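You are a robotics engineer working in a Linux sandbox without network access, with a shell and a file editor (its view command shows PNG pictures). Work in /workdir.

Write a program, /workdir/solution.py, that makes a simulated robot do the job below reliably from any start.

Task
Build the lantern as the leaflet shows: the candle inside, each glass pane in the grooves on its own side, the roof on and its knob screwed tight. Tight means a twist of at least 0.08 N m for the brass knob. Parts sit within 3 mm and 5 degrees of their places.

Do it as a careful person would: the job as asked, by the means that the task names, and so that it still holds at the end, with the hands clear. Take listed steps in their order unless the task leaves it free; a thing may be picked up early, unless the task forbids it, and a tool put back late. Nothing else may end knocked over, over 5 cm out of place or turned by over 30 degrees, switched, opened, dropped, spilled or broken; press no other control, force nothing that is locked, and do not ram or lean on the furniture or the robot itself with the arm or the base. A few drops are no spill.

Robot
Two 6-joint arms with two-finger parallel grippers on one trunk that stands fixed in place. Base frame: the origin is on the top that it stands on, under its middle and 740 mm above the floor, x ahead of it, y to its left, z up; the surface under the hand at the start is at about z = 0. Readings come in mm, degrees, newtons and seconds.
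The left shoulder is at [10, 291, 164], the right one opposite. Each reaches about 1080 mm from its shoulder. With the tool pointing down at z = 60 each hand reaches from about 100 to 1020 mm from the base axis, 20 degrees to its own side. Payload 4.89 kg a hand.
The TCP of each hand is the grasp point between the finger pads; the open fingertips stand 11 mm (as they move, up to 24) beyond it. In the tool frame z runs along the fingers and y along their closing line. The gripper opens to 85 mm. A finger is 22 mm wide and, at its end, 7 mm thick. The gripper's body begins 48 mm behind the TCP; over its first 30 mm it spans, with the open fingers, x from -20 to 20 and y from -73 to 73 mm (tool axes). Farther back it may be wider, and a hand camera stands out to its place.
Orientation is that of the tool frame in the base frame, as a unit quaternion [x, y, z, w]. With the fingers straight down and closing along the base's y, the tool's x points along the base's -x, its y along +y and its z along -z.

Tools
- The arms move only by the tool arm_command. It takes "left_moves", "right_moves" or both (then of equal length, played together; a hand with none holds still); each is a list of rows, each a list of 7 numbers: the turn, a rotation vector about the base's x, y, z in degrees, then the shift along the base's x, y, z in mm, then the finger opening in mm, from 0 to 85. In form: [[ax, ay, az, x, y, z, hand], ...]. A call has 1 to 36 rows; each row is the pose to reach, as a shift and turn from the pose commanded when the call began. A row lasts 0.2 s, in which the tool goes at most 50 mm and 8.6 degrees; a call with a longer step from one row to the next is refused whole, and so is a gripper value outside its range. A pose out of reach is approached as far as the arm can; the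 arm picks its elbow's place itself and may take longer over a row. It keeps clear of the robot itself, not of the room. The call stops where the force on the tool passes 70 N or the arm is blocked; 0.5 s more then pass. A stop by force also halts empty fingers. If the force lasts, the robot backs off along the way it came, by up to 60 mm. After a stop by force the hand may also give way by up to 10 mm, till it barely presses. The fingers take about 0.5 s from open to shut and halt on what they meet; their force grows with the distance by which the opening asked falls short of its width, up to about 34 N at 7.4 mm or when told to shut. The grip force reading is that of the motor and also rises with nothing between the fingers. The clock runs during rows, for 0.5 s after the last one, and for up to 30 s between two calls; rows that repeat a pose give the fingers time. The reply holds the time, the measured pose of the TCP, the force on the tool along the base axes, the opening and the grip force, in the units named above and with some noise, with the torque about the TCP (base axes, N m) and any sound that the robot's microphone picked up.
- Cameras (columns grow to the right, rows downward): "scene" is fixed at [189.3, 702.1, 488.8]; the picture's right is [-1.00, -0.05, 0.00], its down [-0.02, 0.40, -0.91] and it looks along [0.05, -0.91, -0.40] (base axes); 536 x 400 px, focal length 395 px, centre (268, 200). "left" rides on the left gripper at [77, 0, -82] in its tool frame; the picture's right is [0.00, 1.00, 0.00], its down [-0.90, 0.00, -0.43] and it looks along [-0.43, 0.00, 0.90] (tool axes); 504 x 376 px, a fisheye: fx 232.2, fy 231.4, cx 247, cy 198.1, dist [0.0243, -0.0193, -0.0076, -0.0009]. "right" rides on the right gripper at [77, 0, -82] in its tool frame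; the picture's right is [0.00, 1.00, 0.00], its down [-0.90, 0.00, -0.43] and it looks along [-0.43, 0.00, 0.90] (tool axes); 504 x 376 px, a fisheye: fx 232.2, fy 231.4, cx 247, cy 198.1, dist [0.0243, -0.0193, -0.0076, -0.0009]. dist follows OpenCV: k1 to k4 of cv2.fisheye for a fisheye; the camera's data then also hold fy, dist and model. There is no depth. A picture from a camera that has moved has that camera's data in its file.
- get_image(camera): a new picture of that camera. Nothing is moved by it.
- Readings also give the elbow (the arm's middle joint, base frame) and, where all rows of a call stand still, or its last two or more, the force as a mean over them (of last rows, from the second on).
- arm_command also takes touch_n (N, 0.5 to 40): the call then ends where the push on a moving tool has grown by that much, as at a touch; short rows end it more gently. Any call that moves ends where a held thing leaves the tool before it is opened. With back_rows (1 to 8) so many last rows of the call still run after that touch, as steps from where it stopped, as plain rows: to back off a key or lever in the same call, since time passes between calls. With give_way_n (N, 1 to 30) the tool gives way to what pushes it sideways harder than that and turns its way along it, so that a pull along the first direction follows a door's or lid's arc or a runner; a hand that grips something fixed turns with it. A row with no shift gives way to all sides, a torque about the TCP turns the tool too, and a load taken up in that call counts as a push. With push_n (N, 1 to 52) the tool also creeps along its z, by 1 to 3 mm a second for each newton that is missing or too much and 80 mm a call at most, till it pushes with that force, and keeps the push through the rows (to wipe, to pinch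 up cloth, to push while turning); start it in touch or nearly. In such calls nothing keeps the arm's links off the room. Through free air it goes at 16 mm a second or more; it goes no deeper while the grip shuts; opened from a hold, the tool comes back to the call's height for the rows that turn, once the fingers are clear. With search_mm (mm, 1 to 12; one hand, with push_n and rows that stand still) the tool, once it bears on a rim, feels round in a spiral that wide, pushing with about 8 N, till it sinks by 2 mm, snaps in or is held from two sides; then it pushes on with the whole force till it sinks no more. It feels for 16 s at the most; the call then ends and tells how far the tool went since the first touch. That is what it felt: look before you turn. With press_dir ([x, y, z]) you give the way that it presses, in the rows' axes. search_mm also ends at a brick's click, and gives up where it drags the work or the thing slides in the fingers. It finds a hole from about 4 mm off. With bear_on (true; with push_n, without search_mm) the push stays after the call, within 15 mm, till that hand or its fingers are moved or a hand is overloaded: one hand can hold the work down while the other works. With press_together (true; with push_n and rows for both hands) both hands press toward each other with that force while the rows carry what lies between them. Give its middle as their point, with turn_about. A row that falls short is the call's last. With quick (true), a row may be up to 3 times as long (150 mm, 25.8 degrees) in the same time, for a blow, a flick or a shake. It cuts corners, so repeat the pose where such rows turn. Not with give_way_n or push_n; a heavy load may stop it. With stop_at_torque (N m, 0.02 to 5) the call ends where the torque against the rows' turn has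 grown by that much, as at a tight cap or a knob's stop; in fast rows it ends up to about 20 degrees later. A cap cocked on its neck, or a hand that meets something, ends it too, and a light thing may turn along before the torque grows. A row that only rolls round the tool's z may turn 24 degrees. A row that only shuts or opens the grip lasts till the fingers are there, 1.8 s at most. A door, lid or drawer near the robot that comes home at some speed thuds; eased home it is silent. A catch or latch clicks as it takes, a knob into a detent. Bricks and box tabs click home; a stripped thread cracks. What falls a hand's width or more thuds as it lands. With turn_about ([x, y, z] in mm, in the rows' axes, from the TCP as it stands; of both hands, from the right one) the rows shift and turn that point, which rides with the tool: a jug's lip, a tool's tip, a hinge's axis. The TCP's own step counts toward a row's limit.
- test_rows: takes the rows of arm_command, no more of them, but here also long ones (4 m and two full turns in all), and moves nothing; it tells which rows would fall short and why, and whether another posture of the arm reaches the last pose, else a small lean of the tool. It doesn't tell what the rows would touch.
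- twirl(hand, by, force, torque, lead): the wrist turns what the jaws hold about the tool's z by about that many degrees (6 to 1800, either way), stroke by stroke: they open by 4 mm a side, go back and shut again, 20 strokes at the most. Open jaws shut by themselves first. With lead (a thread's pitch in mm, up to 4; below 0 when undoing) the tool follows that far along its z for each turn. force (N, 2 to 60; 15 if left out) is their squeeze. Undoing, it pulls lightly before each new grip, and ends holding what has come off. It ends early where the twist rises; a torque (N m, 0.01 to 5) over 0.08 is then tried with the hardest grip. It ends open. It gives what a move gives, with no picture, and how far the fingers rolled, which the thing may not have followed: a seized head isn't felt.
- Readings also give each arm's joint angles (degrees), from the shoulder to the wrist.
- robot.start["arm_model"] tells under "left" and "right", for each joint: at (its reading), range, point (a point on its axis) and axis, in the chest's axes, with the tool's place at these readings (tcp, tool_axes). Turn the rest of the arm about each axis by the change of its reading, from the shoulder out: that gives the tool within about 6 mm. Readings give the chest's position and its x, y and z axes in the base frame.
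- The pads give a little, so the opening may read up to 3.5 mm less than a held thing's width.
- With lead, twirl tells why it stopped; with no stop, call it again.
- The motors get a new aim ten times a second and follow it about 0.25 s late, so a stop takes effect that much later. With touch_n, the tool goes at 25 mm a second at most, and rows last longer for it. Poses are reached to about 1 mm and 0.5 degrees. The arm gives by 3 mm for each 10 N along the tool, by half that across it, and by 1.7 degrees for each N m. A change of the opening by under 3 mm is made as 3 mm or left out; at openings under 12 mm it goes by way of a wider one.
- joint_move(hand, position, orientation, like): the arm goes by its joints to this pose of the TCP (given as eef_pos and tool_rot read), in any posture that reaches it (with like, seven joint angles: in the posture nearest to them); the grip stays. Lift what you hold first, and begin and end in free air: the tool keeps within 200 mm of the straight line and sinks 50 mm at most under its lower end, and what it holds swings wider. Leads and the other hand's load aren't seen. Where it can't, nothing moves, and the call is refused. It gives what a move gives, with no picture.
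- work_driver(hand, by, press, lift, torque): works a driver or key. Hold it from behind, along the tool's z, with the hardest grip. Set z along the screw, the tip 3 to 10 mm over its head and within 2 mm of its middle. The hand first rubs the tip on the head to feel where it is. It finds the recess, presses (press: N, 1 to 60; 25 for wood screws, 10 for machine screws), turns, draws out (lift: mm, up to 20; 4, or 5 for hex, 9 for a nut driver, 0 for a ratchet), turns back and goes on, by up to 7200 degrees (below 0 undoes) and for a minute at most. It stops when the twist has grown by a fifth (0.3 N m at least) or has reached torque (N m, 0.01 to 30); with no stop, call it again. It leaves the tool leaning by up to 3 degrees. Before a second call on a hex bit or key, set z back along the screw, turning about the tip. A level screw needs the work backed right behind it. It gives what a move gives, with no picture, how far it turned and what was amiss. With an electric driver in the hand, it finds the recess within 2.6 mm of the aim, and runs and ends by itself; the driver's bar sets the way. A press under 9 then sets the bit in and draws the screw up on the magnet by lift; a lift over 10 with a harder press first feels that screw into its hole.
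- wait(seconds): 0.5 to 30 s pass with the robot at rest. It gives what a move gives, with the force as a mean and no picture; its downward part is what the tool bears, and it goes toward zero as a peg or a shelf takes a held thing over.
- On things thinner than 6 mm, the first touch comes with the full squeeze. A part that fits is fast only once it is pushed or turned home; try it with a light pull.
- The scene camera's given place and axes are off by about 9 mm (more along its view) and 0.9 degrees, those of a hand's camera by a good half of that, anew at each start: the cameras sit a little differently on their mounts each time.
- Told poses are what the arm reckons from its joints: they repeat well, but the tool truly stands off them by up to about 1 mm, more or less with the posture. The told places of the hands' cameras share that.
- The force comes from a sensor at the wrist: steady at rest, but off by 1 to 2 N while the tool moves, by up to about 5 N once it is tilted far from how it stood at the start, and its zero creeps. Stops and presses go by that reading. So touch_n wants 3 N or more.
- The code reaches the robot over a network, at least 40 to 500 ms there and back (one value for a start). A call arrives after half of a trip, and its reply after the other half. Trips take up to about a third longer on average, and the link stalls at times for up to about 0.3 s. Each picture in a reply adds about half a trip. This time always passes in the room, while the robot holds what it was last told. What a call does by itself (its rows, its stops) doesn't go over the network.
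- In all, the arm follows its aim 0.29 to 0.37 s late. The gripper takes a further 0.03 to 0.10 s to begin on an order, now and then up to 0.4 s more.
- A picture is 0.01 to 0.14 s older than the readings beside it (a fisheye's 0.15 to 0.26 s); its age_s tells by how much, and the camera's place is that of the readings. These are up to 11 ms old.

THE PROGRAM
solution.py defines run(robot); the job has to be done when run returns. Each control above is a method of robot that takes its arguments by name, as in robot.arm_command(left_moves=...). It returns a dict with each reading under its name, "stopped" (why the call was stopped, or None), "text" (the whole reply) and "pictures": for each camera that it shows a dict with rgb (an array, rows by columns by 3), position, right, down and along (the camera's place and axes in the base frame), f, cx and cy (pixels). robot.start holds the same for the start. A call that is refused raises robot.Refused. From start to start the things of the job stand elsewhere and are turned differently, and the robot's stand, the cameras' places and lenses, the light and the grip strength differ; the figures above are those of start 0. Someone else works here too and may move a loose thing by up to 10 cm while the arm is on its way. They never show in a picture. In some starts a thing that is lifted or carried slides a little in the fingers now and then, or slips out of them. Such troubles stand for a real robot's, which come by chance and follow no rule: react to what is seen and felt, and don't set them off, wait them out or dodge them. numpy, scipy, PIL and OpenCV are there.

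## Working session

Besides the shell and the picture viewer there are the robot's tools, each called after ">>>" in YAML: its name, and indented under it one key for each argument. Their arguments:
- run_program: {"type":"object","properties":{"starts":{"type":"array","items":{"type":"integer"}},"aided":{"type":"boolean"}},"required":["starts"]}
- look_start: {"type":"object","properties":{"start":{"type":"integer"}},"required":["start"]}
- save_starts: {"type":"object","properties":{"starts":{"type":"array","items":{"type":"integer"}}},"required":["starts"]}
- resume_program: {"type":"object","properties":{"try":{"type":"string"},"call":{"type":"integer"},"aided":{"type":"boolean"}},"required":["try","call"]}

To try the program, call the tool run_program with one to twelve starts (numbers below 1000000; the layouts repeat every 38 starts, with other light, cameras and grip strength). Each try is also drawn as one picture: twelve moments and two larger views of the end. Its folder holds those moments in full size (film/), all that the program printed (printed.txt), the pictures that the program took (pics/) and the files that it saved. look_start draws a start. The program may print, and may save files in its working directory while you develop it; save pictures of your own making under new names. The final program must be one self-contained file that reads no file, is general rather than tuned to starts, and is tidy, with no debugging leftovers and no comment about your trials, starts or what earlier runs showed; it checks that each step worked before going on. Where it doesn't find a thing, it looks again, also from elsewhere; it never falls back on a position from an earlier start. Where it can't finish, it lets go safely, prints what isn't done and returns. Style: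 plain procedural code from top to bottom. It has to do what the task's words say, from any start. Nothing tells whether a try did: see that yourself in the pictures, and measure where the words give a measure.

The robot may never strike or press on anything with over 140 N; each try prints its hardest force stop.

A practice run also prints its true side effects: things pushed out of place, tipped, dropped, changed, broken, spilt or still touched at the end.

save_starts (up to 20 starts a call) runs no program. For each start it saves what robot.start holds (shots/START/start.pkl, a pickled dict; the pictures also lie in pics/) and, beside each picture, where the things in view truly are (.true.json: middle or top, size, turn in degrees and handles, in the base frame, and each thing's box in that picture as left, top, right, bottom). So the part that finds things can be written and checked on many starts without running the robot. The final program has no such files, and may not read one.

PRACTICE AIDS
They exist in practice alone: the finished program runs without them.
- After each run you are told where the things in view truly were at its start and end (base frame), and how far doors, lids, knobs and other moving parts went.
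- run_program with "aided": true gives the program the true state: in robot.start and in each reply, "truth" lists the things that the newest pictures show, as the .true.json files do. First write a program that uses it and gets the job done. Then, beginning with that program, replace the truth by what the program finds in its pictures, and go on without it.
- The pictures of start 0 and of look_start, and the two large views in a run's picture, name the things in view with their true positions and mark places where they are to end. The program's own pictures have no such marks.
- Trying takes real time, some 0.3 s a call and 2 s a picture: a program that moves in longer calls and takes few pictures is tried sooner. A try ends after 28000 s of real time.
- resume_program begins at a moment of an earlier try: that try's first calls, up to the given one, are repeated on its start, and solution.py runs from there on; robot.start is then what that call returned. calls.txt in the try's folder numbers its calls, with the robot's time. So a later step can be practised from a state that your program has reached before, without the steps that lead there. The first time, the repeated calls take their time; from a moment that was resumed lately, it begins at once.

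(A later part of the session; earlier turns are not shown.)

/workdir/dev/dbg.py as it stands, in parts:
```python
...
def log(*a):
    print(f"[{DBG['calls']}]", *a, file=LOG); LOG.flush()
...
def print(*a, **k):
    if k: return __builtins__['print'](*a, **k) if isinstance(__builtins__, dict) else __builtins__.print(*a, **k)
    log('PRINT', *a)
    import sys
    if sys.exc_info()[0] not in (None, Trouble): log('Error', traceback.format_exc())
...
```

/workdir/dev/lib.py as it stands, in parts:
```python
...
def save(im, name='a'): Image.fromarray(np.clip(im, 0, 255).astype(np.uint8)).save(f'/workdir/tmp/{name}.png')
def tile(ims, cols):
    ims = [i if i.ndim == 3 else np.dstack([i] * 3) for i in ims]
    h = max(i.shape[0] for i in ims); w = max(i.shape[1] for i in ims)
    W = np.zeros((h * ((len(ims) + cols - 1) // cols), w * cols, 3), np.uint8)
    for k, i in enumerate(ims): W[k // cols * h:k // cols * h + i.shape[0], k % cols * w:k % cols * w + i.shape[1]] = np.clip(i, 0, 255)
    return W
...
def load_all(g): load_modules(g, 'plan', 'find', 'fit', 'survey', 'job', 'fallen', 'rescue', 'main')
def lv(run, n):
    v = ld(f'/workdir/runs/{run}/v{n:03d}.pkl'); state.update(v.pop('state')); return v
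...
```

View /workdir/runs/056_start182/film.png

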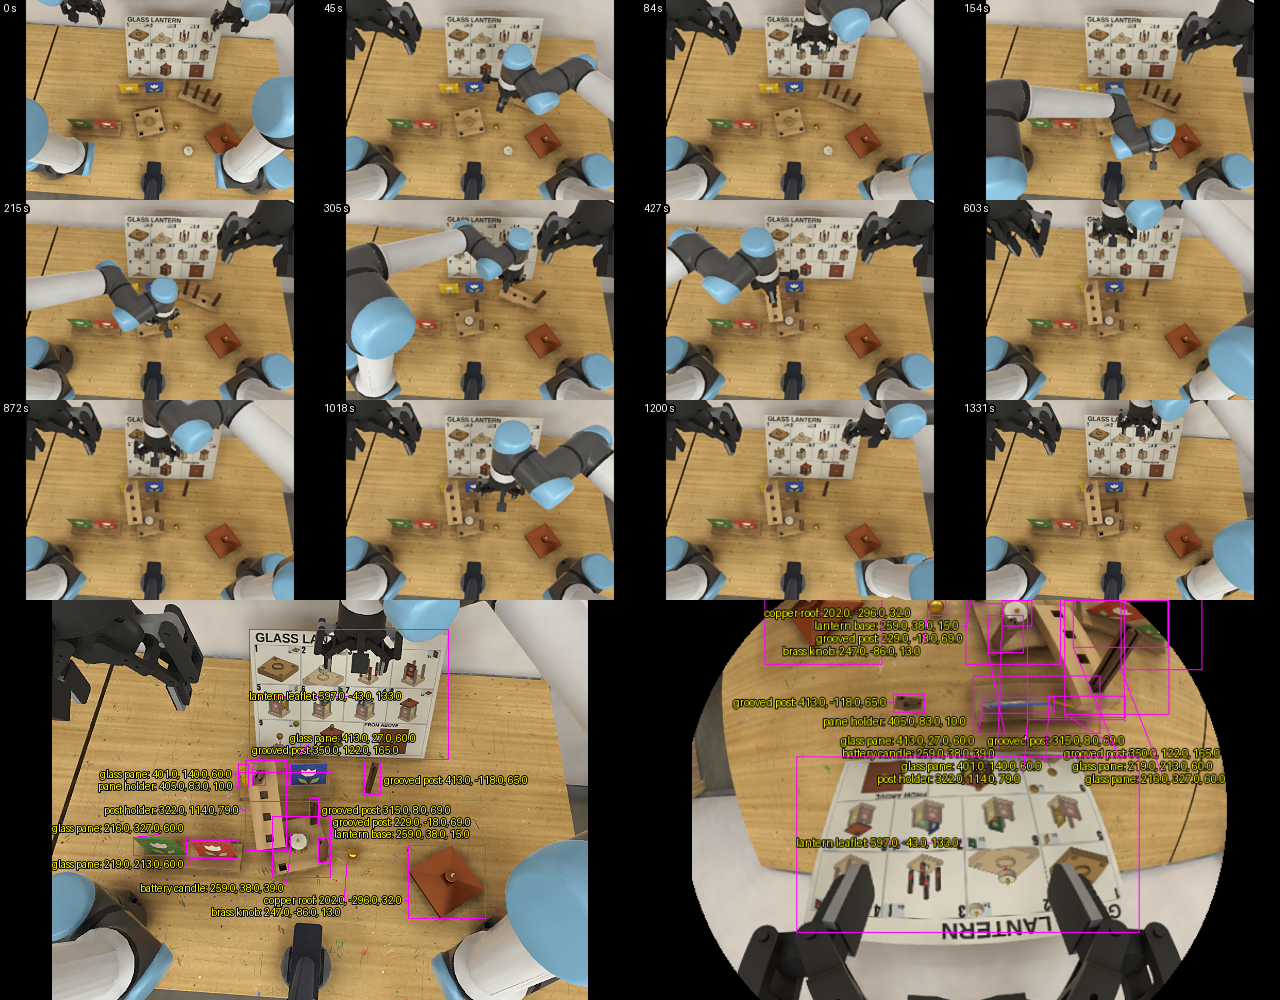

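```bash
cd /workdir; cat > tmp/w.py <<'E'
import re,glob,numpy as np
rows=[]
for f in sorted(glob.glob('runs/0[45]*_start*/log.txt')):
    run=f.split('/')[1]
    if run[:3] not in ('040','047','050','051','052','055','056'): continue
    L=open(f).read().split('\n'); name=None; ws=[]; yaw=None; ex=None
    for l in L:
        m=re.search(r'TAKE (\w+( \d)?)',l)
        if m: name=m.group(1); ws=[]; yaw=None
        if name and ' fit '+name in l and not ws:
            m=re.search(r'err \[([^\]]*)\] yaw (\S+)',l)
            if m: yaw=float(m.group(2)); ex=[float(x) for x in m.group(1).split()]
        m=re.search(r'weight (\S+)',l)
        if m and name:
            ws.append(float(m.group(1)))
            if len(ws)==2: rows.append((run,name,ws[1]-ws[0],yaw,ex,l.split()[0])); name=None
for k in ('post','pane'):
    R=[r for r in rows if (r[1].startswith('post'))==(k=='post')]
    w=np.array([r[2] for r in R]); y=np.array([abs((r[3]+45)%90-45) if r[3] is not None else 0 for r in R])
    print(k,len(R),'w',np.percentile(w,[0,1,5,50,95,99,100]).round(2),'yaw',np.percentile(y,[50,75,90,95,99,100]).round(1))
    for r in sorted(R,key=lambda r:-r[2])[:8]: print('   ',r)
    print()
    for r in sorted(R,key=lambda r:-abs((r[3]+45)%90-45))[:10]: print('   ',r)
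E
python tmp/w.py
```

```text
post 330 w [-0.3  -0.2   0.2   0.8   1.56  1.9   2.1 ] yaw [ 0.6  1.1  1.5  1.7  3.6 13.5]
    ('055_start179', 'post 3', 2.1, 0.2, [-0.6, 0.2, -0.0], '[194]')
    ('056_start182', 'post 3', 2.1, 5.5, [-0.8, 1.3, -0.0], '[199]')
    ('047_start123', 'post 3', 2.0, -0.3, [-0.9, 0.5, 0.0], '[233]')
    ('052_start159', 'post 4', 1.9, 0.6, [-1.0, 0.4, 0.0], '[273]')
    ('055_start172', 'post 1', 1.9, 5.6, [-1.4, -0.8, 0.0], '[115]')
    ('055_start179', 'post 1', 1.9, 0.1, [-0.4, 0.1, -0.0], '[121]')
    ('040_start113', 'post 2', 1.8, 0.2, [-0.7, 0.2, -0.0], '[160]')
    ('047_start127', 'post 2', 1.8, 1.4, [0.4, -0.9, -0.0], '[154]')

    ('056_start189', 'post 3', 0.7, -13.5, [0.9, 3.0, -6.0], '[285]')
    ('055_start172', 'post 1', 1.9, 5.6, [-1.4, -0.8, 0.0], '[115]')
    ('056_start182', 'post 3', 2.1, 5.5, [-0.8, 1.3, -0.0], '[199]')
    ('050_start141', 'post 2', 1.0, 3.7, [-1.8, 0.6, -0.0], '[155]')
    ('050_start141', 'post 3', 0.8, 3.5, [0.5, 0.9, -0.0], '[193]')
    ('050_start137', 'post 3', 1.4, 3.2, [-1.4, 0.9, -0.0], '[201]')
    ('050_start135', 'post 3', 0.2, 2.8, [-0.8, 0.3, 0.0], '[193]')
    ('050_start137', 'post 4', 0.6000000000000001, 2.8, [-1.0, 0.4, -0.0], '[242]')
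    ('050_start137', 'post 2', 0.7, 2.7, [0.7, 1.0, 0.0], '[154]')
    ('040_start117', 'post 4', 1.2, 2.3, [-0.8, 0.1, -0.0], '[227]')
pane 325 w [0.2  0.32 0.6  1.3  2.   2.35 2.8 ] yaw [0.3 0.6 0.8 1.  1.2 1.8]
    ('047_start123', 'blue', 2.8000000000000003, 0.2, [-0.6, 0.6, 0.1], '[435]')
    ('051_start139', 'yellow', 2.5, -0.5, [2.7, -0.1, 0.1], '[406]')
    ('055_start169', 'green', 2.5, -0.3, [-0.9, 1.0, -0.1], '[360]')
    ('040_start120', 'blue', 2.4000000000000004, 0.3, [-0.1, 0.3, 0.0], '[386]')
    ('040_start118', 'green', 2.2, 1.2, [-2.3, 2.6, -0.0], '[351]')
    ('052_start159', 'blue', 2.2, 0.1, [-0.8, -1.5, -0.0], '[435]')
    ('055_start171', 'yellow', 2.2, 0.6, [-0.5, -1.0, 0.0], '[329]')
    ('055_start174', 'blue', 2.2, -0.3, [-0.6, 0.3, 0.1], '[394]')

    ('056_start190', 'yellow', 1.1, -1.8, [-0.0, -1.7, -0.0], '[299]')
    ('055_start176', 'yellow', 1.7000000000000002, -1.5, [0.8, -0.1, 0.1], '[310]')
    ('050_start142', 'yellow', 1.2000000000000002, -1.4, [-0.1, -0.2, 0.0], '[325]')
    ('040_start118', 'green', 2.2, 1.2, [-2.3, 2.6, -0.0], '[351]')
    ('050_start138', 'yellow', 1.5, -1.2, [-0.6, 0.9, 0.0], '[325]')
    ('051_start148', 'yellow', 1.4000000000000001, 1.2, [0.1, -1.0, -0.0], '[290]')
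    ('040_start119', 'yellow', 1.1, -1.1, [-1.0, -0.4, -0.2], '[308]')
    ('050_start143', 'yellow', 1.5, -1.1, [-0.4, 1.3, 0.1], '[293]')
    ('051_start146', 'yellow', 1.3, -1.1, [-0.1, -0.0, 0.0], '[317]')
    ('051_start156', 'blue', 1.7999999999999998, 1.1, [-0.3, -0.2, -0.1], '[410]')
```

```bash
cd /workdir; cat dev/fit.py
```

```text
# ---------------------------------------------------------------- fitting a thing's edges to pictures

def box(x, y, low, high):
    return lattice([-x, x], [-y, y], [low, high])


def turned_body(*profile):
    return np.concatenate([ring(radius, z, 36) for radius, z in profile])


BODIES = {"post": np.r_[box(8, 8, 2.5, 130), box(5.5, 5.5, 0, 1)], "pane": box(41, 1.5, 0, 108), "roof": box(60, 60, 0, 13),
          "candle": turned_body((19, 0), (19, 16)),
          "knob": turned_body((7.5, 0), (11, 9.5), (12.8, 13), (12.8, 18), (11.8, 22), (9.5, 25), (6, 26))}
HOLDER_TOP = {"post": 22, "pane": 20}
ENDS = {"post": (8, 2.5, 130, (-6, -4.5, 4.5, 6)), "pane": (41, 0, 108, (-0.6, 0, 0.6))}


def edge_points(corners, centre, pitch=0.75):
    """Points along a closed polygon; each row is the point, the edge's direction and its outer side."""
    rows = []
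    for a, b in zip(corners, np.roll(corners, -1, 0)):
        count = max(1, int(np.linalg.norm(b - a) / pitch))
        points = a + (b - a) * ((np.arange(count) + 0.5) / count)[:, None]
        rows.append(np.stack(np.broadcast_arrays(points, (b - a) / np.linalg.norm(b - a), points - centre), 1))
    return np.concatenate(rows)


def outline(body, eye):
    """Silhouette of a convex body as seen from the eye."""
    centre = body.mean(0)
    axes = np.linalg.svd((centre - eye)[None])[2]
    local = (body - eye) @ axes.T
    hull = cv2.convexHull((local[:, 1:] / local[:, :1]).astype(np.float32), returnPoints=False)[:, 0]
    return edge_points(body[hull], centre)


def free_sockets():
    return [socket for socket in SOCKETS if not any(np.allclose(socket, place) for place in state["built"].values())]


def in_holder(pose):
    return 3 < pose[2, 3] < 9 and lean_of(pose) < 10


def body_of(name, pose):
    """The points that span a thing, less the foot that a holder hides; of a lying post, those of its lit upper face."""
    body = BODIES[kind(name)].copy()
    if kind(name) == "post" and lean_of(pose) > 40:
        return body[body[:, 1] > 0]
    if kind(name) in ("post", "pane") and in_holder(pose):
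        body[:, 2] = np.maximum(body[:, 2], HOLDER_TOP[kind(name)] - pose[2, 3])
    return body


def edges_of(name, pose, eye):
    """Edges of a thing that show from the eye, in its own frame; the lantern's are those of its upper parts."""
    eye = apply(np.linalg.inv(pose), eye)
    if name != "base":
        return outline(body_of(name, pose), eye)
    tops = ["roof"] if "roof" in state["built"] else [post for post in POSTS if post in state["built"]]
    return np.concatenate([outline(apply(state["built"][top], body_of(top, state["built"][top])), eye) for top in tops] +
                          [edge_points(apply(socket, ring(11.67, 18, 4, 45)), apply(socket, 18 * UP))
                           for socket in free_sockets()])


def lantern_at(pose):
    return {"base": pose, **{name: pose @ place for name, place in state["built"].items()}}


def screens_for(name, pose, view):
    """Blocks that may hide a thing which stands at the pose."""
    if name == "base":
        return blocks({**state["things"], **view["load"], **lantern_at(pose)})
    return blocks({**state["things"], **view["load"]}, [name]) + blocks({name: pose})[1:]


def shade_of(name, pose, view):
    """A picture in which the thing is darker than what lies around it."""
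    rgb = view["rgb"].astype(np.float32)
    if kind(name) == "post" and lean_of(pose) > 40:
        return np.log(rgb + 6) @ np.float32([-1, 2, -1])
    if name == "roof" or name == "base" and "roof" in state["built"]:
        return -np.log((rgb[..., 0] + 6) / (rgb[..., 1] + 6)) - 0.2 * np.log(rgb.mean(2) + 6)
    if kind(name) in ("base", "post"):
        return rgb.max(2) / np.percentile(rgb.max(2), 75)
    if name == "candle":
        return -0.5 * rgb[..., 2] / np.percentile(rgb[..., 2], 75)
    channel, sign = {"red": (0, -1), "green": (0, 1), "blue": (2, -1), "yellow": (2, 1), "knob": (2, 1)}[name]
    return sign * np.log((rgb[..., channel] + 20) / (rgb[..., 1] + 20))


def find_edges(view, shade, edges, reach):
    """For each model point, the nearby pixel at which the shade rises most toward the outer side."""
    pixels = project(view, edges[:, 0])
    along = project(view, edges[:, 0] + 0.1 * edges[:, 1]) - pixels
    along /= np.linalg.norm(along, axis=1)[:, None] + 1e-9
    normal = along[:, ::-1] * [1, -1]
    normal *= np.sign(((project(view, edges[:, 0] + 0.01 * edges[:, 2]) - pixels) * normal).sum(1))[:, None]
    offsets = np.arange(-reach - 1, reach + 1.01, 0.25)
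    spots = pixels[:, None] + offsets[None, :, None] * normal[:, None]
    profile = sum(sample(shade, spots + k * along[:, None], cv2.INTER_CUBIC) for k in (-0.8, 0, 0.8)) / 3
    rise = cv2.GaussianBlur(profile[:, 4:] - profile[:, :-4], (9, 1), 1.5)
    offsets = offsets[2:-2]
    best = np.argmax((rise * (1 - 0.4 * (offsets / (reach + 1)) ** 2))[:, 1:-1], 1) + 1
    before, peak, after = (rise[np.arange(len(best)), best + k] for k in (-1, 0, 1))
    bend = np.minimum(before - 2 * peak + after, -1e-9)
    found = offsets[best] + 0.25 * np.clip((before - after) / (2 * bend), -2, 2)
    return pixels + normal * found[:, None], normal, (peak > 0.03) & (np.abs(found) < reach)


def fit_edges(views, name, pose, spread, reaches=(5, 2.5, 1.5), about=None):
    """Pose at which a thing's edges lie on the pictured ones, and for each view the share of its edges that do.

    spread tells how far it may be off along and about its own axes, or those of the frame about.
    """
    spread, about = vec(*spread), pose if about is None else about
    free = np.flatnonzero(spread)
    shades = [shade_of(name, pose, view) for view in views]

    def posed(values):
        full = np.zeros(6)
        full[free] = values[:-1]
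        return moved(pose, about, full[:3], full[3:])

    def distances(values):
        return [((project(view, apply(posed(values), points)) - pixels) * normal).sum(1) + values[-1]
                for view, points, pixels, normal in seen]

    def misfit(values):
        apart = np.concatenate(distances(values)) / scatter
        return np.r_[np.sign(apart) * np.sqrt(np.log1p(apart ** 2) * 20 / len(apart)), values / np.r_[spread[free], 0.3]]

    values = np.zeros(len(free) + 1)
    for reach in reaches:
        seen, totals, now, scatter = [], [], posed(values), reach / 4
        for view, shade in zip(views, shades):
            edges = edges_of(name, now, view["pose"][:3, 3])
            points = apply(now, edges[:, 0])
            chosen = np.unique(np.round(project(view, points)), axis=0, return_index=True)[1]
            edges = edges[chosen[unhidden(view, points[chosen], screens_for(name, now, view))]]
            if len(edges):
                placed = edges @ now[:3, :3].T + [now[:3, 3], np.zeros(3), np.zeros(3)]
                pixels, normal, good = find_edges(view, shade, placed, reach)
                seen.append((view, edges[good, 0], pixels[good], normal[good]))
                totals.append(len(edges))
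        if sum(len(entry[1]) for entry in seen) < 15:
            return pose, np.zeros(1)
        values = least_squares(misfit, values, max_nfev=15).x
    return posed(values), np.array([(np.abs(apart) < 0.8).sum() for apart in distances(values)]) / np.maximum(totals, 15)


def colour_steps(view, points, offsets):
    """How sharply the colour changes down the picture through the points, where it does not do so beside them."""
    light, pixels = np.log(view["rgb"].astype(np.float32) + 20), project(view, points)
    beside = np.array([pixels[np.argmin(pixels[:, 0])] - [9, 0], pixels[np.argmax(pixels[:, 0])] + [9, 0]])
    profiles = [sample(light, line[:, None] + offsets[:, None] * [0, 1], cv2.INTER_CUBIC).mean(0) for line in (pixels, beside)]
    inner, outer = (cv2.GaussianBlur(np.gradient(profile, offsets, axis=0), (1, 21), 3) for profile in profiles)
    steps = np.minimum(np.linalg.norm(inner, axis=1), np.linalg.norm(inner - outer, axis=1))
    return np.sqrt(steps / (steps.max() + 0.02))


def fit_ends(view, name, pose, about, spread):
    """Pose of a long part that the hand's camera sees end-on, from the three corners that show.

    spread tells how far it may be off along x and z and about y of the frame about.
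    """
    half, foot, top, across = ENDS[kind(name)]
    foot = max(foot, body_of(name, pose)[:, 2].min())
    facing = pose @ standing([0, 0, 0], 90 * round(heading(apply(np.linalg.inv(pose), view["pose"][:3, 3])) / 90))
    trials = lattice(np.linspace(-2.5, 2.5, 15), np.linspace(-4.8, 0.2, 76), np.linspace(-2.5, 2.5, 61)) * spread
    sine, cosine = np.sin(np.radians(trials[:, 2])), np.cos(np.radians(trials[:, 2]))
    score = np.exp(-(trials[:, 1:] / [1.5, 0.7]) ** 2) @ [0.05, 0.4] - np.abs(trials / spread) ** [2, 1, 2] @ [0.08, 0.1, 0.08]
    offsets = np.arange(-70, 70, 0.25)
    for x, z, weight, blur in ((half, foot, 1.7, 0.1), (half, top, 1, 7), (-half, top, 1, 7)):
        a, b, c = apply(np.linalg.inv(about) @ facing, [x, 0, z])
        corners = np.stack([trials[:, 0] + a * cosine + c * sine, b + 0 * sine, trials[:, 1] + c * cosine - a * sine], 1)
        rows = (project(view, apply(about, corners)) - project(view, apply(about, [a, b, c])))[:, 1]
        steps = gaussian_filter1d(colour_steps(view, apply(facing, lattice([x], across, [z])), offsets), blur)
        score += weight * np.interp(rows, offsets, steps, 0, 0)
    x, z, pitch = trials[np.argmax(score)]
    return moved(pose, about, [x, 0, z], [0, pitch, 0])


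def groove_evidence(views, pose):
    """For each side of a post, how strongly the pictures show a groove in its top and one along its face."""
    evidence = np.zeros((2, 4))
    for view in views:
        light = np.log(view["rgb"].astype(np.float32).mean(2) + 6)
        for side in range(4):
            face = pose @ standing([0, 0, 0], 90 * side)
            eye = apply(np.linalg.inv(face), view["pose"][:3, 3])
            lines = [lattice([5, 6, 7], [0], [130])]
            if eye[0] > 40:
                lines.append(lattice([8], [0], np.arange(80, 128, 4)))
            for where, line in enumerate(lines):
                points = apply(face, line + lattice([0], [0, -5, 5], [0])[:, None])
                seen = unhidden(view, points[0], blocks(state["things"]))
                middle, left, right = sample(light, project(view, points))
                if seen.any():
                    evidence[where, side] += np.minimum(np.abs(middle - left), np.abs(middle - right))[seen].mean()
    return evidence


def turn_to_grooves(views, pose):
    """A post's pose, turned so that its two grooves face along its own x and y."""
    notches, furrows = groove_evidence(views, pose)
    if not in_holder(pose) and np.sort(notches)[2:].sum() < 0.55:
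        raise Trouble("a post has no grooves at its upper end")
    lead = notches + furrows - np.roll(notches + furrows, 2)
    sureness = np.minimum(lead, np.roll(lead, -1))
    if sureness.max() < 0.05:
        raise Trouble("cannot tell where a post's grooves are")
    return pose @ standing([0, 0, 0], 90 * np.argmax(sureness))
```

```bash
cd /workdir; cat dev/dbg.py | cut -c1-220; sed -n 190,203p runs/056_start182/calls.txt | cut -c1-250; cat dev/y.py dev/res.py
```

```text
# ---- dev instrumentation (not part of the final program)
import pickle, time, traceback, copy
np.set_printoptions(suppress=True, linewidth=250, precision=2)
LOG = open('log.txt', 'a'); DBG = {'n': 0, 'calls': 0, 'truth': {}, 'quiet': 0}
def log(*a):
    print(f"[{DBG['calls']}]", *a, file=LOG); LOG.flush()
def ps(p):
    return f"{np.round(p[:3,3],2)} y{yaw_of(p):.2f} l{np.round(np.degrees(p[:2,2]),2)}"
def brief(h):
    r = state['reply']
    return f"{h[0]} t{r['time_s']} p{r[h+'_eef_pos']} F{r[h+'_wrist_force']} T{r[h+'_ft_torque']} gap {r[h+'_finger_gap']}"
def snapshot():
    return copy.deepcopy({k: v for k, v in state.items() if k not in ('robot', 'reply', 'last_fit', 'views')})
def hook(name, before=None, after=None):
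    inner = globals()[name]
    def outer(*a, **k):
        if before: before(*a, **k)
        r = inner(*a, **k)
        if after: after(r, *a, **k)
        return r
    globals()[name] = outer
class Counted:
    def __init__(self, robot): self.robot = robot; self.Refused = robot.Refused; self.start = robot.start
    def __getattr__(self, k):
        def call(**a):
            DBG['calls'] += 1
            r = getattr(self.robot, k)(**a)
            if k == 'get_image': DBG['truth'] = r.get('truth')
            if r.get('stopped') and 'touch_n' not in a or r.get('stopped') and 'as was asked' not in r['stopped']: log('STOP', k, r['stopped'][:110])
            extra = {x: y for x, y in r.items() if not x.startswith(('left', 'right', 'chest', 'time', 'truth', 'pictures', 'text', 'stopped', 'taken'))}
            if extra: log('EXTRA', k, extra)
            return r
        return call
def after_look(v, hand):
    DBG['n'] += 1; v['id'] = DBG['n']; v['hand'] = hand; v['truth'] = DBG['truth']
    pickle.dump({**v, 'state': snapshot()}, open(f"v{DBG['n']:03d}.pkl", 'wb'))
hook('look', after=after_look)
TN = {'base': 'lantern base', 'candle': 'battery candle', 'knob': 'brass knob', 'roof': 'copper roof', 'post': 'grooved post', 'pane': 'glass pane'}
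def versus(name, pose, views):
    T = [t for v in views for t in (v.get('truth') or []) if t['name'] == TN.get(kind(name))]
    if not T: return ''
    c = apply(pose, UP * {'base': 15, 'candle': 17, 'knob': 13, 'roof': 32, 'post': 65, 'pane': 54}[kind(name)])
    t = min(T[::-1], key=lambda t: np.linalg.norm(c - t['centre']))
    return f"| err {np.round(c - t['centre'], 1)} yaw {wrap(yaw_of(pose) - t['yaw'], 90) if name not in ('candle', 'knob') else 0:.1f} tilt {t['tilt']}"
def after_fit(r, views, name, pose, spread, *a, **k):
    if not DBG['quiet']:
        d = np.linalg.inv(pose) @ r[0]
        log(f"  fit {name} v{[v.get('id') for v in views]} s{spread[0]} q{r[1]} d{np.round(d[:3,3],2)} r{np.round(turn_of(d[:3,:3]),2)} {ps(r[0])}", versus(name, r[0], views))
hook('fit_edges', after=after_fit)
def quiet(*a, **k): DBG['quiet'] += 1
def after_refine(r, name, pose, views):
    DBG['quiet'] -= 1; log(f"  found {name} score {DBG['score']:.2f} moved {gap_between(pose, r[0])[0]:.1f} q{r[1].mean():.2f} {ps(r[0])}", versus(name, r[0], views))
hook('refine', quiet, after_refine)
hook('best_match', after=lambda r, *a, **k: DBG.update(score=r[1]))
hook('calibrate', after=lambda r, v: log('cal', *r))
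hook('find_all', before=lambda views: log('FIND', [v.get('id') for v in views]), after=lambda r, v: log('missing', [n for n in (*PARTS, 'leaflet') if n not in state['things']]))
def before_take(name):
    log('TAKE', name, f"cpu {time.process_time():.0f}"); pickle.dump(snapshot(), open(f"state{DBG['calls']}.pkl", 'wb'))
hook('take', before_take)
hook('put', lambda h: log('PUT', h, 'grip', ps(state[h]['held']['grip'])))
hook('weight_on', after=lambda r, h: log('  weight', round(r, 2)))
hook('shows', after=lambda r, name, pose, view: log('  shows', name, r, kind(name) == 'pane' and votes([view], apply(pose, lattice([-28, -14, 0, 14, 28], [0], [40, 70, 98]))[None], blocks(state['things'], [name]))[..., C
hook('best_grip', after=lambda r, name, places: name != 'red' and log('  plan', name, round(r[0], 1), r[1], f'lean {lean_of(r[2]):.0f}'))
hook('groove_evidence', after=lambda r, *a: log('  grooves', r.ravel()))
def after_sink(r, h, name, seat, poses):
    part = tool_pose(h) @ np.linalg.inv(state[h]['held']['grip']); d = (part - seat)[:3, 3] @ tool_pose(h)[:3, :3]
    log(f"  peck {name} off {np.round(d[:2],1)} -> above {r:.1f}", brief(h))
hook('sink', after=after_sink)
def after_ends(r, view, name, pose, about, spread):
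    d = np.linalg.inv(about) @ r @ np.linalg.inv(pose) @ about
    log(f"  ends {name} v{view['id']} d{np.round(d[[0,2],3],1)} pitch {turn_of(d[:3,:3])[1]:.1f}", versus(name, r, [view]))
hook('fit_ends', after=after_ends)
hook('spot_fallen', after=lambda r, name, views: log('SPOT', name, np.round(r[0][:3, 3]), f'yaw {yaw_of(r[0]):.0f} score {r[1]:.2f}'))
hook('search_pose', after=lambda r, name, views, spot: log('  search', name, [v['id'] for v in views], np.round(waist_of(name, r)[:3, 3], 1), f'tilt {tilt_of(r):.1f}', versus(name, r, views)))
hook('right_way_up', before=lambda name, pose, views: name not in ('roof', 'knob') and log('  top', np.round(ends_evidence(name, pose, views) if kind(name) == 'post' else [top_evidence(name, pose, v) for v in views], 2))
hook('pick_up', before=lambda name, pose, views: log('PICK', name, f'tilt {tilt_of(pose):.1f}'), after=lambda r, *a: log('  picked', r, brief(state['hand'])))
hook('push_free', before=lambda name, pose: log('DRAG', name), after=lambda r, *a: log('  dragged', brief(state['hand'])))
hook('turn_over', before=lambda pose: log('TURN', f'tilt {tilt_of(pose):.1f}'), after=lambda r, *a: log('  turned', r, brief(state['hand'])))
hook('set_down', before=lambda h: log('  set down', brief(h), f"lean {lean_of(state[h]['aim']):.0f} to", ps(state[h]['held']['from'])))
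def before_over(h):
    log('HAND OVER', brief(h), ps(state[h]['held']['grip'])); pickle.dump(snapshot(), open(f"state{DBG['calls']}.pkl", 'wb'))
hook('hand_over', before_over, lambda r, h: log('  handed', brief(OTHER[h])))
hook('recover', lambda name: pickle.dump({**snapshot(), 'views': state['views']}, open(f"state{DBG['calls']}.pkl", 'wb')))
def print(*a, **k):
    if k: return __builtins__['print'](*a, **k) if isinstance(__builtins__, dict) else __builtins__.print(*a, **k)
    log('PRINT', *a)
    import sys
    if sys.exc_info()[0] not in (None, Trouble): log('Error', traceback.format_exc())
def before_stock(*a):
    h = state['hand']; held = state[h]['held']
    log('STOCK', brief(h), held and held['name'])
hook('take_stock', before_stock)
def after_overview(views, hand, *a):
    if DBG['n'] > 16:
        T = {(t['name'], tuple(t['centre'])): t for v in views for t in v['truth'] or []}
        for t in T.values():
            if 'holder' not in t['name'] and 'leaf' not in t['name'] and (t['tilt'] > 4 or t['foot_top_z'][0] < 2 and t['name'] in ('grooved post', 'glass pane')): log('  ODD', t)
hook('overview', after=after_overview)
_run = run
def run(robot):
    try: _run(Counted(robot)); log('END ok', state['reply']['time_s'], f"cpu {time.process_time():.0f}")
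    except Exception: log('END crash', traceback.format_exc())
hook('sound', lambda h: log('SOUND', ps(state[h]['held']['grip'])), lambda r, h: log('  sounded', ps(state[h]['held']['grip']), brief(h)))
190 293.2 s arm_command
191 294.2 s arm_command
192 295.3 s arm_command
193 296.4 s wait
194 299.1 s arm_command
195 300.5 s arm_command
196 301.6 s wait
197 301.6 s get_image
198 303.6 s arm_command
199 304.7 s wait
200 306.5 s arm_command
201 311.0 s arm_command
202 312.0 s wait
203 312.1 s get_image
def finish(name, n=0, sure=False):
    while name not in state['built'] and n<6:
        try:
            if not sure: take_stock(name,n)
            else: work_on(name)
            sure=True
        except Trouble as e: print(f'At the {name}: {e}'); n+=1; sure=False
    log('RESULT',name,name in state['built'],n)
def run(robot):
    try:
        if robot.start['time_s']<345:
            restore(robot,'052_start166',34); finish('post 2',0,True)
        else:
            restore(robot,'052_start166',36); finish('post 2')
    except Exception: log('END crash',traceback.format_exc())
def restore(robot, run, n):
    s = pickle.load(open(f'/workdir/runs/{run}/v{n:03d}.pkl', 'rb'))['state'] if n < 1000 else pickle.load(open(f'/workdir/runs/{run}/state{n-1000}.pkl', 'rb'))
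    state.update({'handled': set(s['doubtful']), **s}); state['robot'] = Counted(robot); order('wait', seconds=0.5); DBG['n'] = 200
def tr(h, tag, *names):
    r = state['robot'].get_image(camera=h)
    log(tag, brief(h), [(t['name'], t['centre'], t['yaw'], t['tilt']) for t in r['truth'] if any(n in t['name'] for n in names)])
```

```bash
cd /workdir; cat dev/survey.py; cat dev/find.py
```

```text
# ---------------------------------------------------------------- surveying the table

YAWS = {"base": range(0, 90, 4), "roof": range(0, 90, 5), "pane": range(0, 180, 5), "leaflet": range(-140, -39, 3)}
LEAST_SCORE = {"base": 0.5, "roof": 0.55, "pane": 0.25, "post": 0.5, "candle": 0.45, "knob": 0.3, "leaflet": 1.3}
HOLDER = {"post": "rack", "pane": "tray"}
FIRST_GUESSES = {"post": [(0, yaw) for yaw in (0, 18, -18, 36, -36)], "pane": [(0, 0), (4, 0), (-4, 0), (0, 6), (0, -6)]}
OVERVIEWS = [(230, 0, 330), (330, 280, 310), (460, 280, 350), (420, 40, 350)]


def spread_of(name, shift):
    """How far a standing thing may be off: in place, in lean and in yaw."""
    return shift, shift, 0, 2.0 * (kind(name) == "pane"), 0, 0 if name in ("candle", "knob") else shift


def best_fit(views, name, pose, shift, reaches=(5, 2.5, 1.5)):
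    """The best of the fits that begin a little to the sides of the pose or turned from it."""
    starts = [pose @ standing([0, y, 0], yaw) for y, yaw in FIRST_GUESSES.get(kind(name), [(0, 0)])]
    return max((fit_edges(views, name, start, spread_of(name, shift), reaches) for start in starts), key=lambda fit: fit[1].mean())


def refine(name, pose, views):
    """Fit a roughly placed thing to the views that are nearest to it."""
    centre = apply(pose, UP * BLOCKS[kind(name)][-1][3])[None]
    views = [view for view in views if unhidden(view, centre, screens_for(name, pose, view))[0] or name == "base"]
    views = sorted(views, key=lambda view: np.linalg.norm(view["pose"][:3, 3] - centre))[:5]
    return best_fit(views, name, pose, 10, (7, 4, 2, 1.5))


def stand_on_table_or_holder(name, pose, views):
    """Fit a thing at the heights at which it can stand: a pane in its tray, a post in its rack or on the table."""
    heights = {"pane": [6], "post": [6, 0, 22]}.get(kind(name), [0])
    lead = 0.02 if name in state["doubtful"] else 0.09
    return max((refine(name, at_level(pose, z), views) for z in heights), key=lambda fit: fit[1].mean() + lead * in_holder(fit[0]))


def record(name, pose):
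    things = state["things"]
    things.update(lantern_at(pose) if name == "base" else {name: pose})
    if kind(name) in HOLDER and name not in state["doubtful"] and in_holder(pose):
        things[f"{HOLDER[kind(name)]} of {name}"] = standing(at_height(pose[:3, 3], 0), yaw_of(pose))


def lantern_marks():
    if "roof" in state["built"]:
        return [(colour, weight, apply(state["built"]["roof"], points)) for colour, weight, points in marks_of("roof")]
    marks = marks_of("base")
    for name, place in state["built"].items():
        if kind(name) == "post":
            marks += [(colour, weight, apply(place, points)) for colour, weight, points in marks_of(name)]
    total = sum(max(0, weight) for _, weight, _ in marks)
    return [(colour, weight / total, points) for colour, weight, points in marks]


def robot_places():
    """Middle and radius of the robot's own feet."""
    return [(np.zeros(3), 65)] + [(state[hand]["shoulder"], 85) for hand in HANDS]


def find_all(views):
    """Find the lantern, the leaflet and all loose parts anew in the views; returns whether the lantern was seen."""
    things, middle = state["things"], vec(340, -20, 0)
    earlier, state["views"] = things.get("base"), views
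    held = [state[hand]["held"]["name"] for hand in HANDS if state[hand]["held"]]
    loose = [name for name in ("roof", *PANES, *POSTS[::-1], "candle", "knob") if name not in state["built"] and name not in held]
    for name in ("base", "leaflet", *state["built"], *loose):
        things.pop(name, None)
    pose, score = best_match(survey_grid(views, middle, vec(440, 640), 7, []), marks_of("leaflet"), YAWS["leaflet"])
    if score > LEAST_SCORE["leaflet"]:
        things["leaflet"] = pose @ frame(133 * UP, turn([54, 0, 0]))
    grid = survey_grid(views, middle, vec(360, 620), 4, blocks(things, [n for n in things if n != "leaflet"]))
    yaws = YAWS["base"] if earlier is None else yaw_of(earlier) + np.arange(-44, 45, 4)
    pose, score = best_match(grid, lantern_marks(), yaws)
    if score < LEAST_SCORE["base"] * (0.7 if state["built"] else 1):
        if earlier is not None:
            record("base", earlier)
        return False
    record("base", refine("base", pose, views)[0])
    taken = robot_places() + [(things[name][:3, 3], 18) for name in state["built"]]
    for name in loose:
        astray = kind(name) == "post" and name in state["doubtful"]
        if astray or name == "candle" or name == "knob" and "candle" not in loose:
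            grid = survey_grid(views, middle, vec(360, 620), 4, blocks(things) + STAND)
        misleading = [(things["base"][:3, 3], 25 if astray else 75)]
        while name not in things and len(misleading) < 4:
            pose, score = best_match(grid, marks_of(name), YAWS.get(kind(name), [0]), taken + misleading)
            if score < LEAST_SCORE[kind(name)]:
                break
            misleading.append((pose[:3, 3], 25))
            pose, shares = stand_on_table_or_holder(name, pose, views)
            if shares.mean() > (0.45 if kind(name) == "post" else 0.3):
                record(name, pose)
                taken.append((pose[:3, 3], 28))
    return True


def overview(hand, attempt):
    """Pictures of the hand's half of the table from above; each attempt takes them from other places."""
    views, aside = [], spin(100 * attempt) @ vec(0, 70 * (attempt > 0), 0)
    for x, y, z in OVERVIEWS:
        pose = pointing_down((vec(x, y, z) + aside) * [1, SIDE[hand], 1], 0)
        if clearance(hand, [pose], state[hand]["gap"], load=load_of(hand))[0] > 0:
            travel(hand, pose)
            views.append(look(hand))
    return views


def calibrate_camera(hand):
    """Find the errors of the hand's camera; returns the pictures that were taken for that."""
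    side = SIDE[hand]
    for aside in (0, -70, 50):
        views = []
        for x, y, z, yaw in ((330, 100, 330, 0), (300, 100, 200, 110), (300, 100, 200, 0), (300, 100, 200, -110), (300, 0, 200, 0)):
            go(hand, pointing_down([x, (y + aside) * side, z], yaw * side))
            views.append(look(hand))
        fix, matches = calibrate(views)
        if matches >= 70:
            state[hand]["fix"] = fix
            return [{**view, **corrected(view["picture"], fix)} for view in views]
    raise Trouble(f"the {hand} camera's pictures of the table do not agree")


def first_survey():
    """Calibrate both hand cameras and find everything on the table, looking from more places while a part is missing."""
    for hand in HANDS:
        go(hand, raised(state[hand]["aim"], 330))
    go("right", pointing_down([330, -250, 400], 0), parked("right"))
    views = calibrate_camera("left")
    go("left", pointing_down([280, 120, 380], 0), parked("left"))
    views += calibrate_camera("right")
    for attempt in range(3):
        views += overview("right", attempt) + overview("left", attempt)
        if find_all(views) and all(name in state["things"] for name in PARTS):
            break
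    if "base" not in state["things"]:
        raise Trouble("the base is not to be seen")

# ---------------------------------------------------------------- finding things by their colours

def ramp(values, low, high):
    return np.clip((values - low) / (high - low), 0, 1)


def colour_maps(view):
    """How much each pixel looks like each of COLOURS, judged against the table's wood."""
    if "colours" not in view:
        rgb = cv2.GaussianBlur(view["rgb"].astype(np.float32), (0, 0), 0.7) + 6
        tones = np.log(np.dstack([rgb.mean(2), rgb[..., 0] / rgb[..., 1], rgb[..., 2] / rgb[..., 1]]))
        woody = (tones[..., 0] > 4.2) & (np.abs(tones[..., 1] - 0.25) < 0.2) & (np.abs(tones[..., 2] + 0.5) < 0.3)
        light, red, blue = np.moveaxis(tones - np.median(tones[woody], 0), 2, 0)
        tint = red + 0.17 * light
        neutral = ramp(np.abs(tint), 0.2, 0.12)
        crimson = ramp(red + blue, 0.36, 0.48) * ramp(red, 0.25, 0.35)
        view["colours"] = np.dstack([
            crimson,
            neutral * ramp(blue, -0.17, -0.32) * ramp(light, -0.9, -0.6),
            ramp(tint, -0.16, -0.28) * ramp(blue, 0.1, 0.0),
            ramp(blue, 0.5, 0.62),
            ramp(blue, 0.18, 0.28) * ramp(blue, 0.6, 0.5) * ramp(light, -0.1, 0.15),
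            ramp(light, -0.45, -0.7) * ramp(tint, 0.25, 0.15) * ramp(red, -0.1, 0.0),
            ramp(red + blue, 0.16, 0.3) * ramp(light, -0.2, -0.45) * ramp(tint, 0.2, 0.1) * ramp(red, -0.08, 0.0),
            ramp(tint, 0.12, 0.2) * (1 - crimson),
            ramp(blue - red / 2, -0.2, -0.5),
            neutral * ramp(np.abs(blue), 0.22, 0.12) * ramp(light, -0.7, -0.45)])
    return view["colours"]


def marks_of(name):
    """Groups of points of a thing that show a colour (weight above zero) or must not show it."""
    sloping = np.tan(np.radians(36))
    return {
        "base": [("dark", 0.7, ring(63.6, 22, 4, 45)), ("dark", -0.7, ring(45, 22, 4)), ("yellow", 0.3, ring(21.5, 27))],
        "candle": [("white", 1, ring(13, 16)), ("white", -2, ring(31, 10))],
        "knob": [("yellow", 1, np.r_[ring(7, 16), [16 * UP]]), ("yellow", -1, ring(20, 16)), ("yellow", -1, [55 * UP])],
        "roof": [("copper", 1, np.r_[ring(74, 10, 4, 45), ring(52, 10, 4), ring(30, 22)]),
                 ("copper", -1, np.r_[ring(74, 10, 4, 17), ring(74, 10, 4, -17)])],
        "post": [("dark", 1, lattice([0], [0], [40, 70, 100, 125])), ("dark", -0.5, ring(18, 125))],
        "pane": [(name, 1, lattice([-35, 35], [0], [40, 70, 100])), (name, -0.5, lattice([-50, 50], [0], [70, 100])),
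                 (name, -0.5, lattice([-35, 35], [-14, 14], [100]))],
        "leaflet": [("white", 1, [(x, (z - 133) * sloping, z) for x in (-195, -70, 70, 195) for z in (16, 70, 125)]),
                    ("wood", 1, np.r_[lattice([-180, -60, 60, 180], [-112], [0]), lattice([-228, 228], [-85], [0])]),
                    ("white", -1, [(x, (z - 133) * sloping, z) for x in (-228, 228) for z in (16, 70)])],
    }[kind(name)]


def votes(views, points, screens):
    """Share of the views that show each colour at the points."""
    total, count = 0, 0.3
    for view in views:
        nearness = 400 / np.maximum(np.linalg.norm(points - view["pose"][:3, 3], axis=-1), 300)
        weight = (unhidden(view, points, screens + blocks(view["load"])) * nearness ** 2)[..., None]
        total, count = total + weight * sample(colour_maps(view), project(view, points)), count + weight
    return total / count


def mark_score(name, pose, views):
    """How well the thing's marks match the pictures at this pose."""
    screens = blocks(state["things"], [name])
    return sum(weight * votes(views, apply(pose, points)[None], screens)[..., COLOURS.index(colour)].mean()
               for colour, weight, points in marks_of(name))


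def survey_grid(views, centre, half, pitch, screens):
    return {"views": views, "centre": centre, "half": half, "pitch": pitch, "screens": screens, "levels": {}}


def score_map(grid, marks, yaw):
    """How well the marks, turned by yaw, match the pictures with their origin at each grid point."""
    score = 0
    for colour, weight, points in marks:
        for x, y, z in np.asarray(points) @ spin(yaw).T:
            if z not in grid["levels"]:
                level = votes(grid["views"], level_grid(grid["centre"], grid["half"], grid["pitch"], z), grid["screens"])
                grid["levels"][z] = dict(zip(COLOURS, cv2.split(level.astype(np.float32))))
            level = grid["levels"][z][colour]
            shift = np.array([[1, 0, -x / grid["pitch"]], [0, 1, -y / grid["pitch"]]])
            score = score + cv2.warpAffine(level, shift, level.shape[::-1]) * (weight / len(points))
    return score


def best_match(grid, marks, yaws, taken=()):
    """Pose and score of the marks' best match, away from the places that are taken."""
    scores = np.array([score_map(grid, marks, yaw) for yaw in yaws])
    places = level_grid(grid["centre"], grid["half"], grid["pitch"], 0)
    for place, radius in taken:
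        scores[:, np.linalg.norm(places - at_height(place, 0), axis=-1) < radius] = -1
    k, row, column = np.unravel_index(np.argmax(scores), scores.shape)
    return standing(places[row, column], yaws[k]), float(scores[k, row, column])
```

```bash
cd /workdir/dev; cat lib.py | cut -c1-200; cat > z.py <<'E'
from lib import *
load_all(globals())
vs=[lv('056_start182',n) for n in (37,38,39,40,41,42)]
save(tile([v['rgb'] for v in vs],3))
E
PYTHONPATH=.:$PYTHONPATH python z.py
```

```text
import sys, pickle, json, glob
sys.path.insert(0, '/workdir/dev')
from core import *
from PIL import Image
np.set_printoptions(suppress=True, linewidth=200, precision=2)
def ld(f): return pickle.load(open(f, 'rb'))
def save(im, name='a'): Image.fromarray(np.clip(im, 0, 255).astype(np.uint8)).save(f'/workdir/tmp/{name}.png')
def tile(ims, cols):
    ims = [i if i.ndim == 3 else np.dstack([i] * 3) for i in ims]
    h = max(i.shape[0] for i in ims); w = max(i.shape[1] for i in ims)
    W = np.zeros((h * ((len(ims) + cols - 1) // cols), w * cols, 3), np.uint8)
    for k, i in enumerate(ims): W[k // cols * h:k // cols * h + i.shape[0], k % cols * w:k % cols * w + i.shape[1]] = np.clip(i, 0, 255)
    return W
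def zoom(view, centre, half, s=6, pts=(), colour=(0, 255, 0)):
    c = np.round(project(view, centre)).astype(int)
    M = np.array([[s, 0, (half - c[0]) * s], [0, s, (half - c[1]) * s]], float)
    im = cv2.warpAffine(view['rgb'], M, (2 * half * s, 2 * half * s), flags=cv2.INTER_CUBIC)
    for p in (project(view, pts) if len(pts) else []):
        q = M @ np.r_[p, 1]
        if abs(q).max() < 1e4: cv2.circle(im, tuple(np.round(q * 16).astype(int)), 16, colour, -1, cv2.LINE_AA, 4)
    return im
def things(s):
    seen = {}
    for f in glob.glob(f'/workdir/shots/{s}/pics/*.true.json'):
        d = json.load(open(f))
        for t in (d if isinstance(d, list) else d.get('things', d)):
            seen[(t['name'], tuple(t['centre']))] = t
    return [t for k, t in sorted(seen.items())]
def load_modules(g, *names):
    for f in names: exec(open(f'/workdir/dev/{f}.py').read(), g)
def fitpic(k=0, half=None, s=None, size=400):
    views, seen, pose, values = state['last_fit']
    view, pts, pix, nrm = seen[k]
    m = project(view, apply(pose, pts)); c = (m.min(0) + m.max(0)) / 2
    half = half or np.ptp(m, axis=0).max() / 2 + 8; s = size / 2 / half
    M = np.array([[s, 0, (half - c[0]) * s], [0, s, (half - c[1]) * s]], float)
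    im = cv2.warpAffine(view['rgb'], M, (size, size), flags=cv2.INTER_CUBIC)
    for P, col in ((pix, (255, 0, 255)), (m, (0, 255, 0))):
        for p in P: cv2.circle(im, tuple(np.round(M @ np.r_[p, 1] * 16).astype(int)), 10, col, -1, cv2.LINE_AA, 4)
    return im
def load_all(g): load_modules(g, 'plan', 'find', 'fit', 'survey', 'job', 'fallen', 'rescue', 'main')
def lv(run, n):
    v = ld(f'/workdir/runs/{run}/v{n:03d}.pkl'); state.update(v.pop('state')); return v
def ps(p): return f"{np.round(p[:3,3],2)} y{yaw_of(p):.2f} l{np.round(np.degrees(p[:2,2]),2)}"
def gam(im, g=0.65): return 255 * (np.clip(im, 0, 255) / 255.) ** g
```

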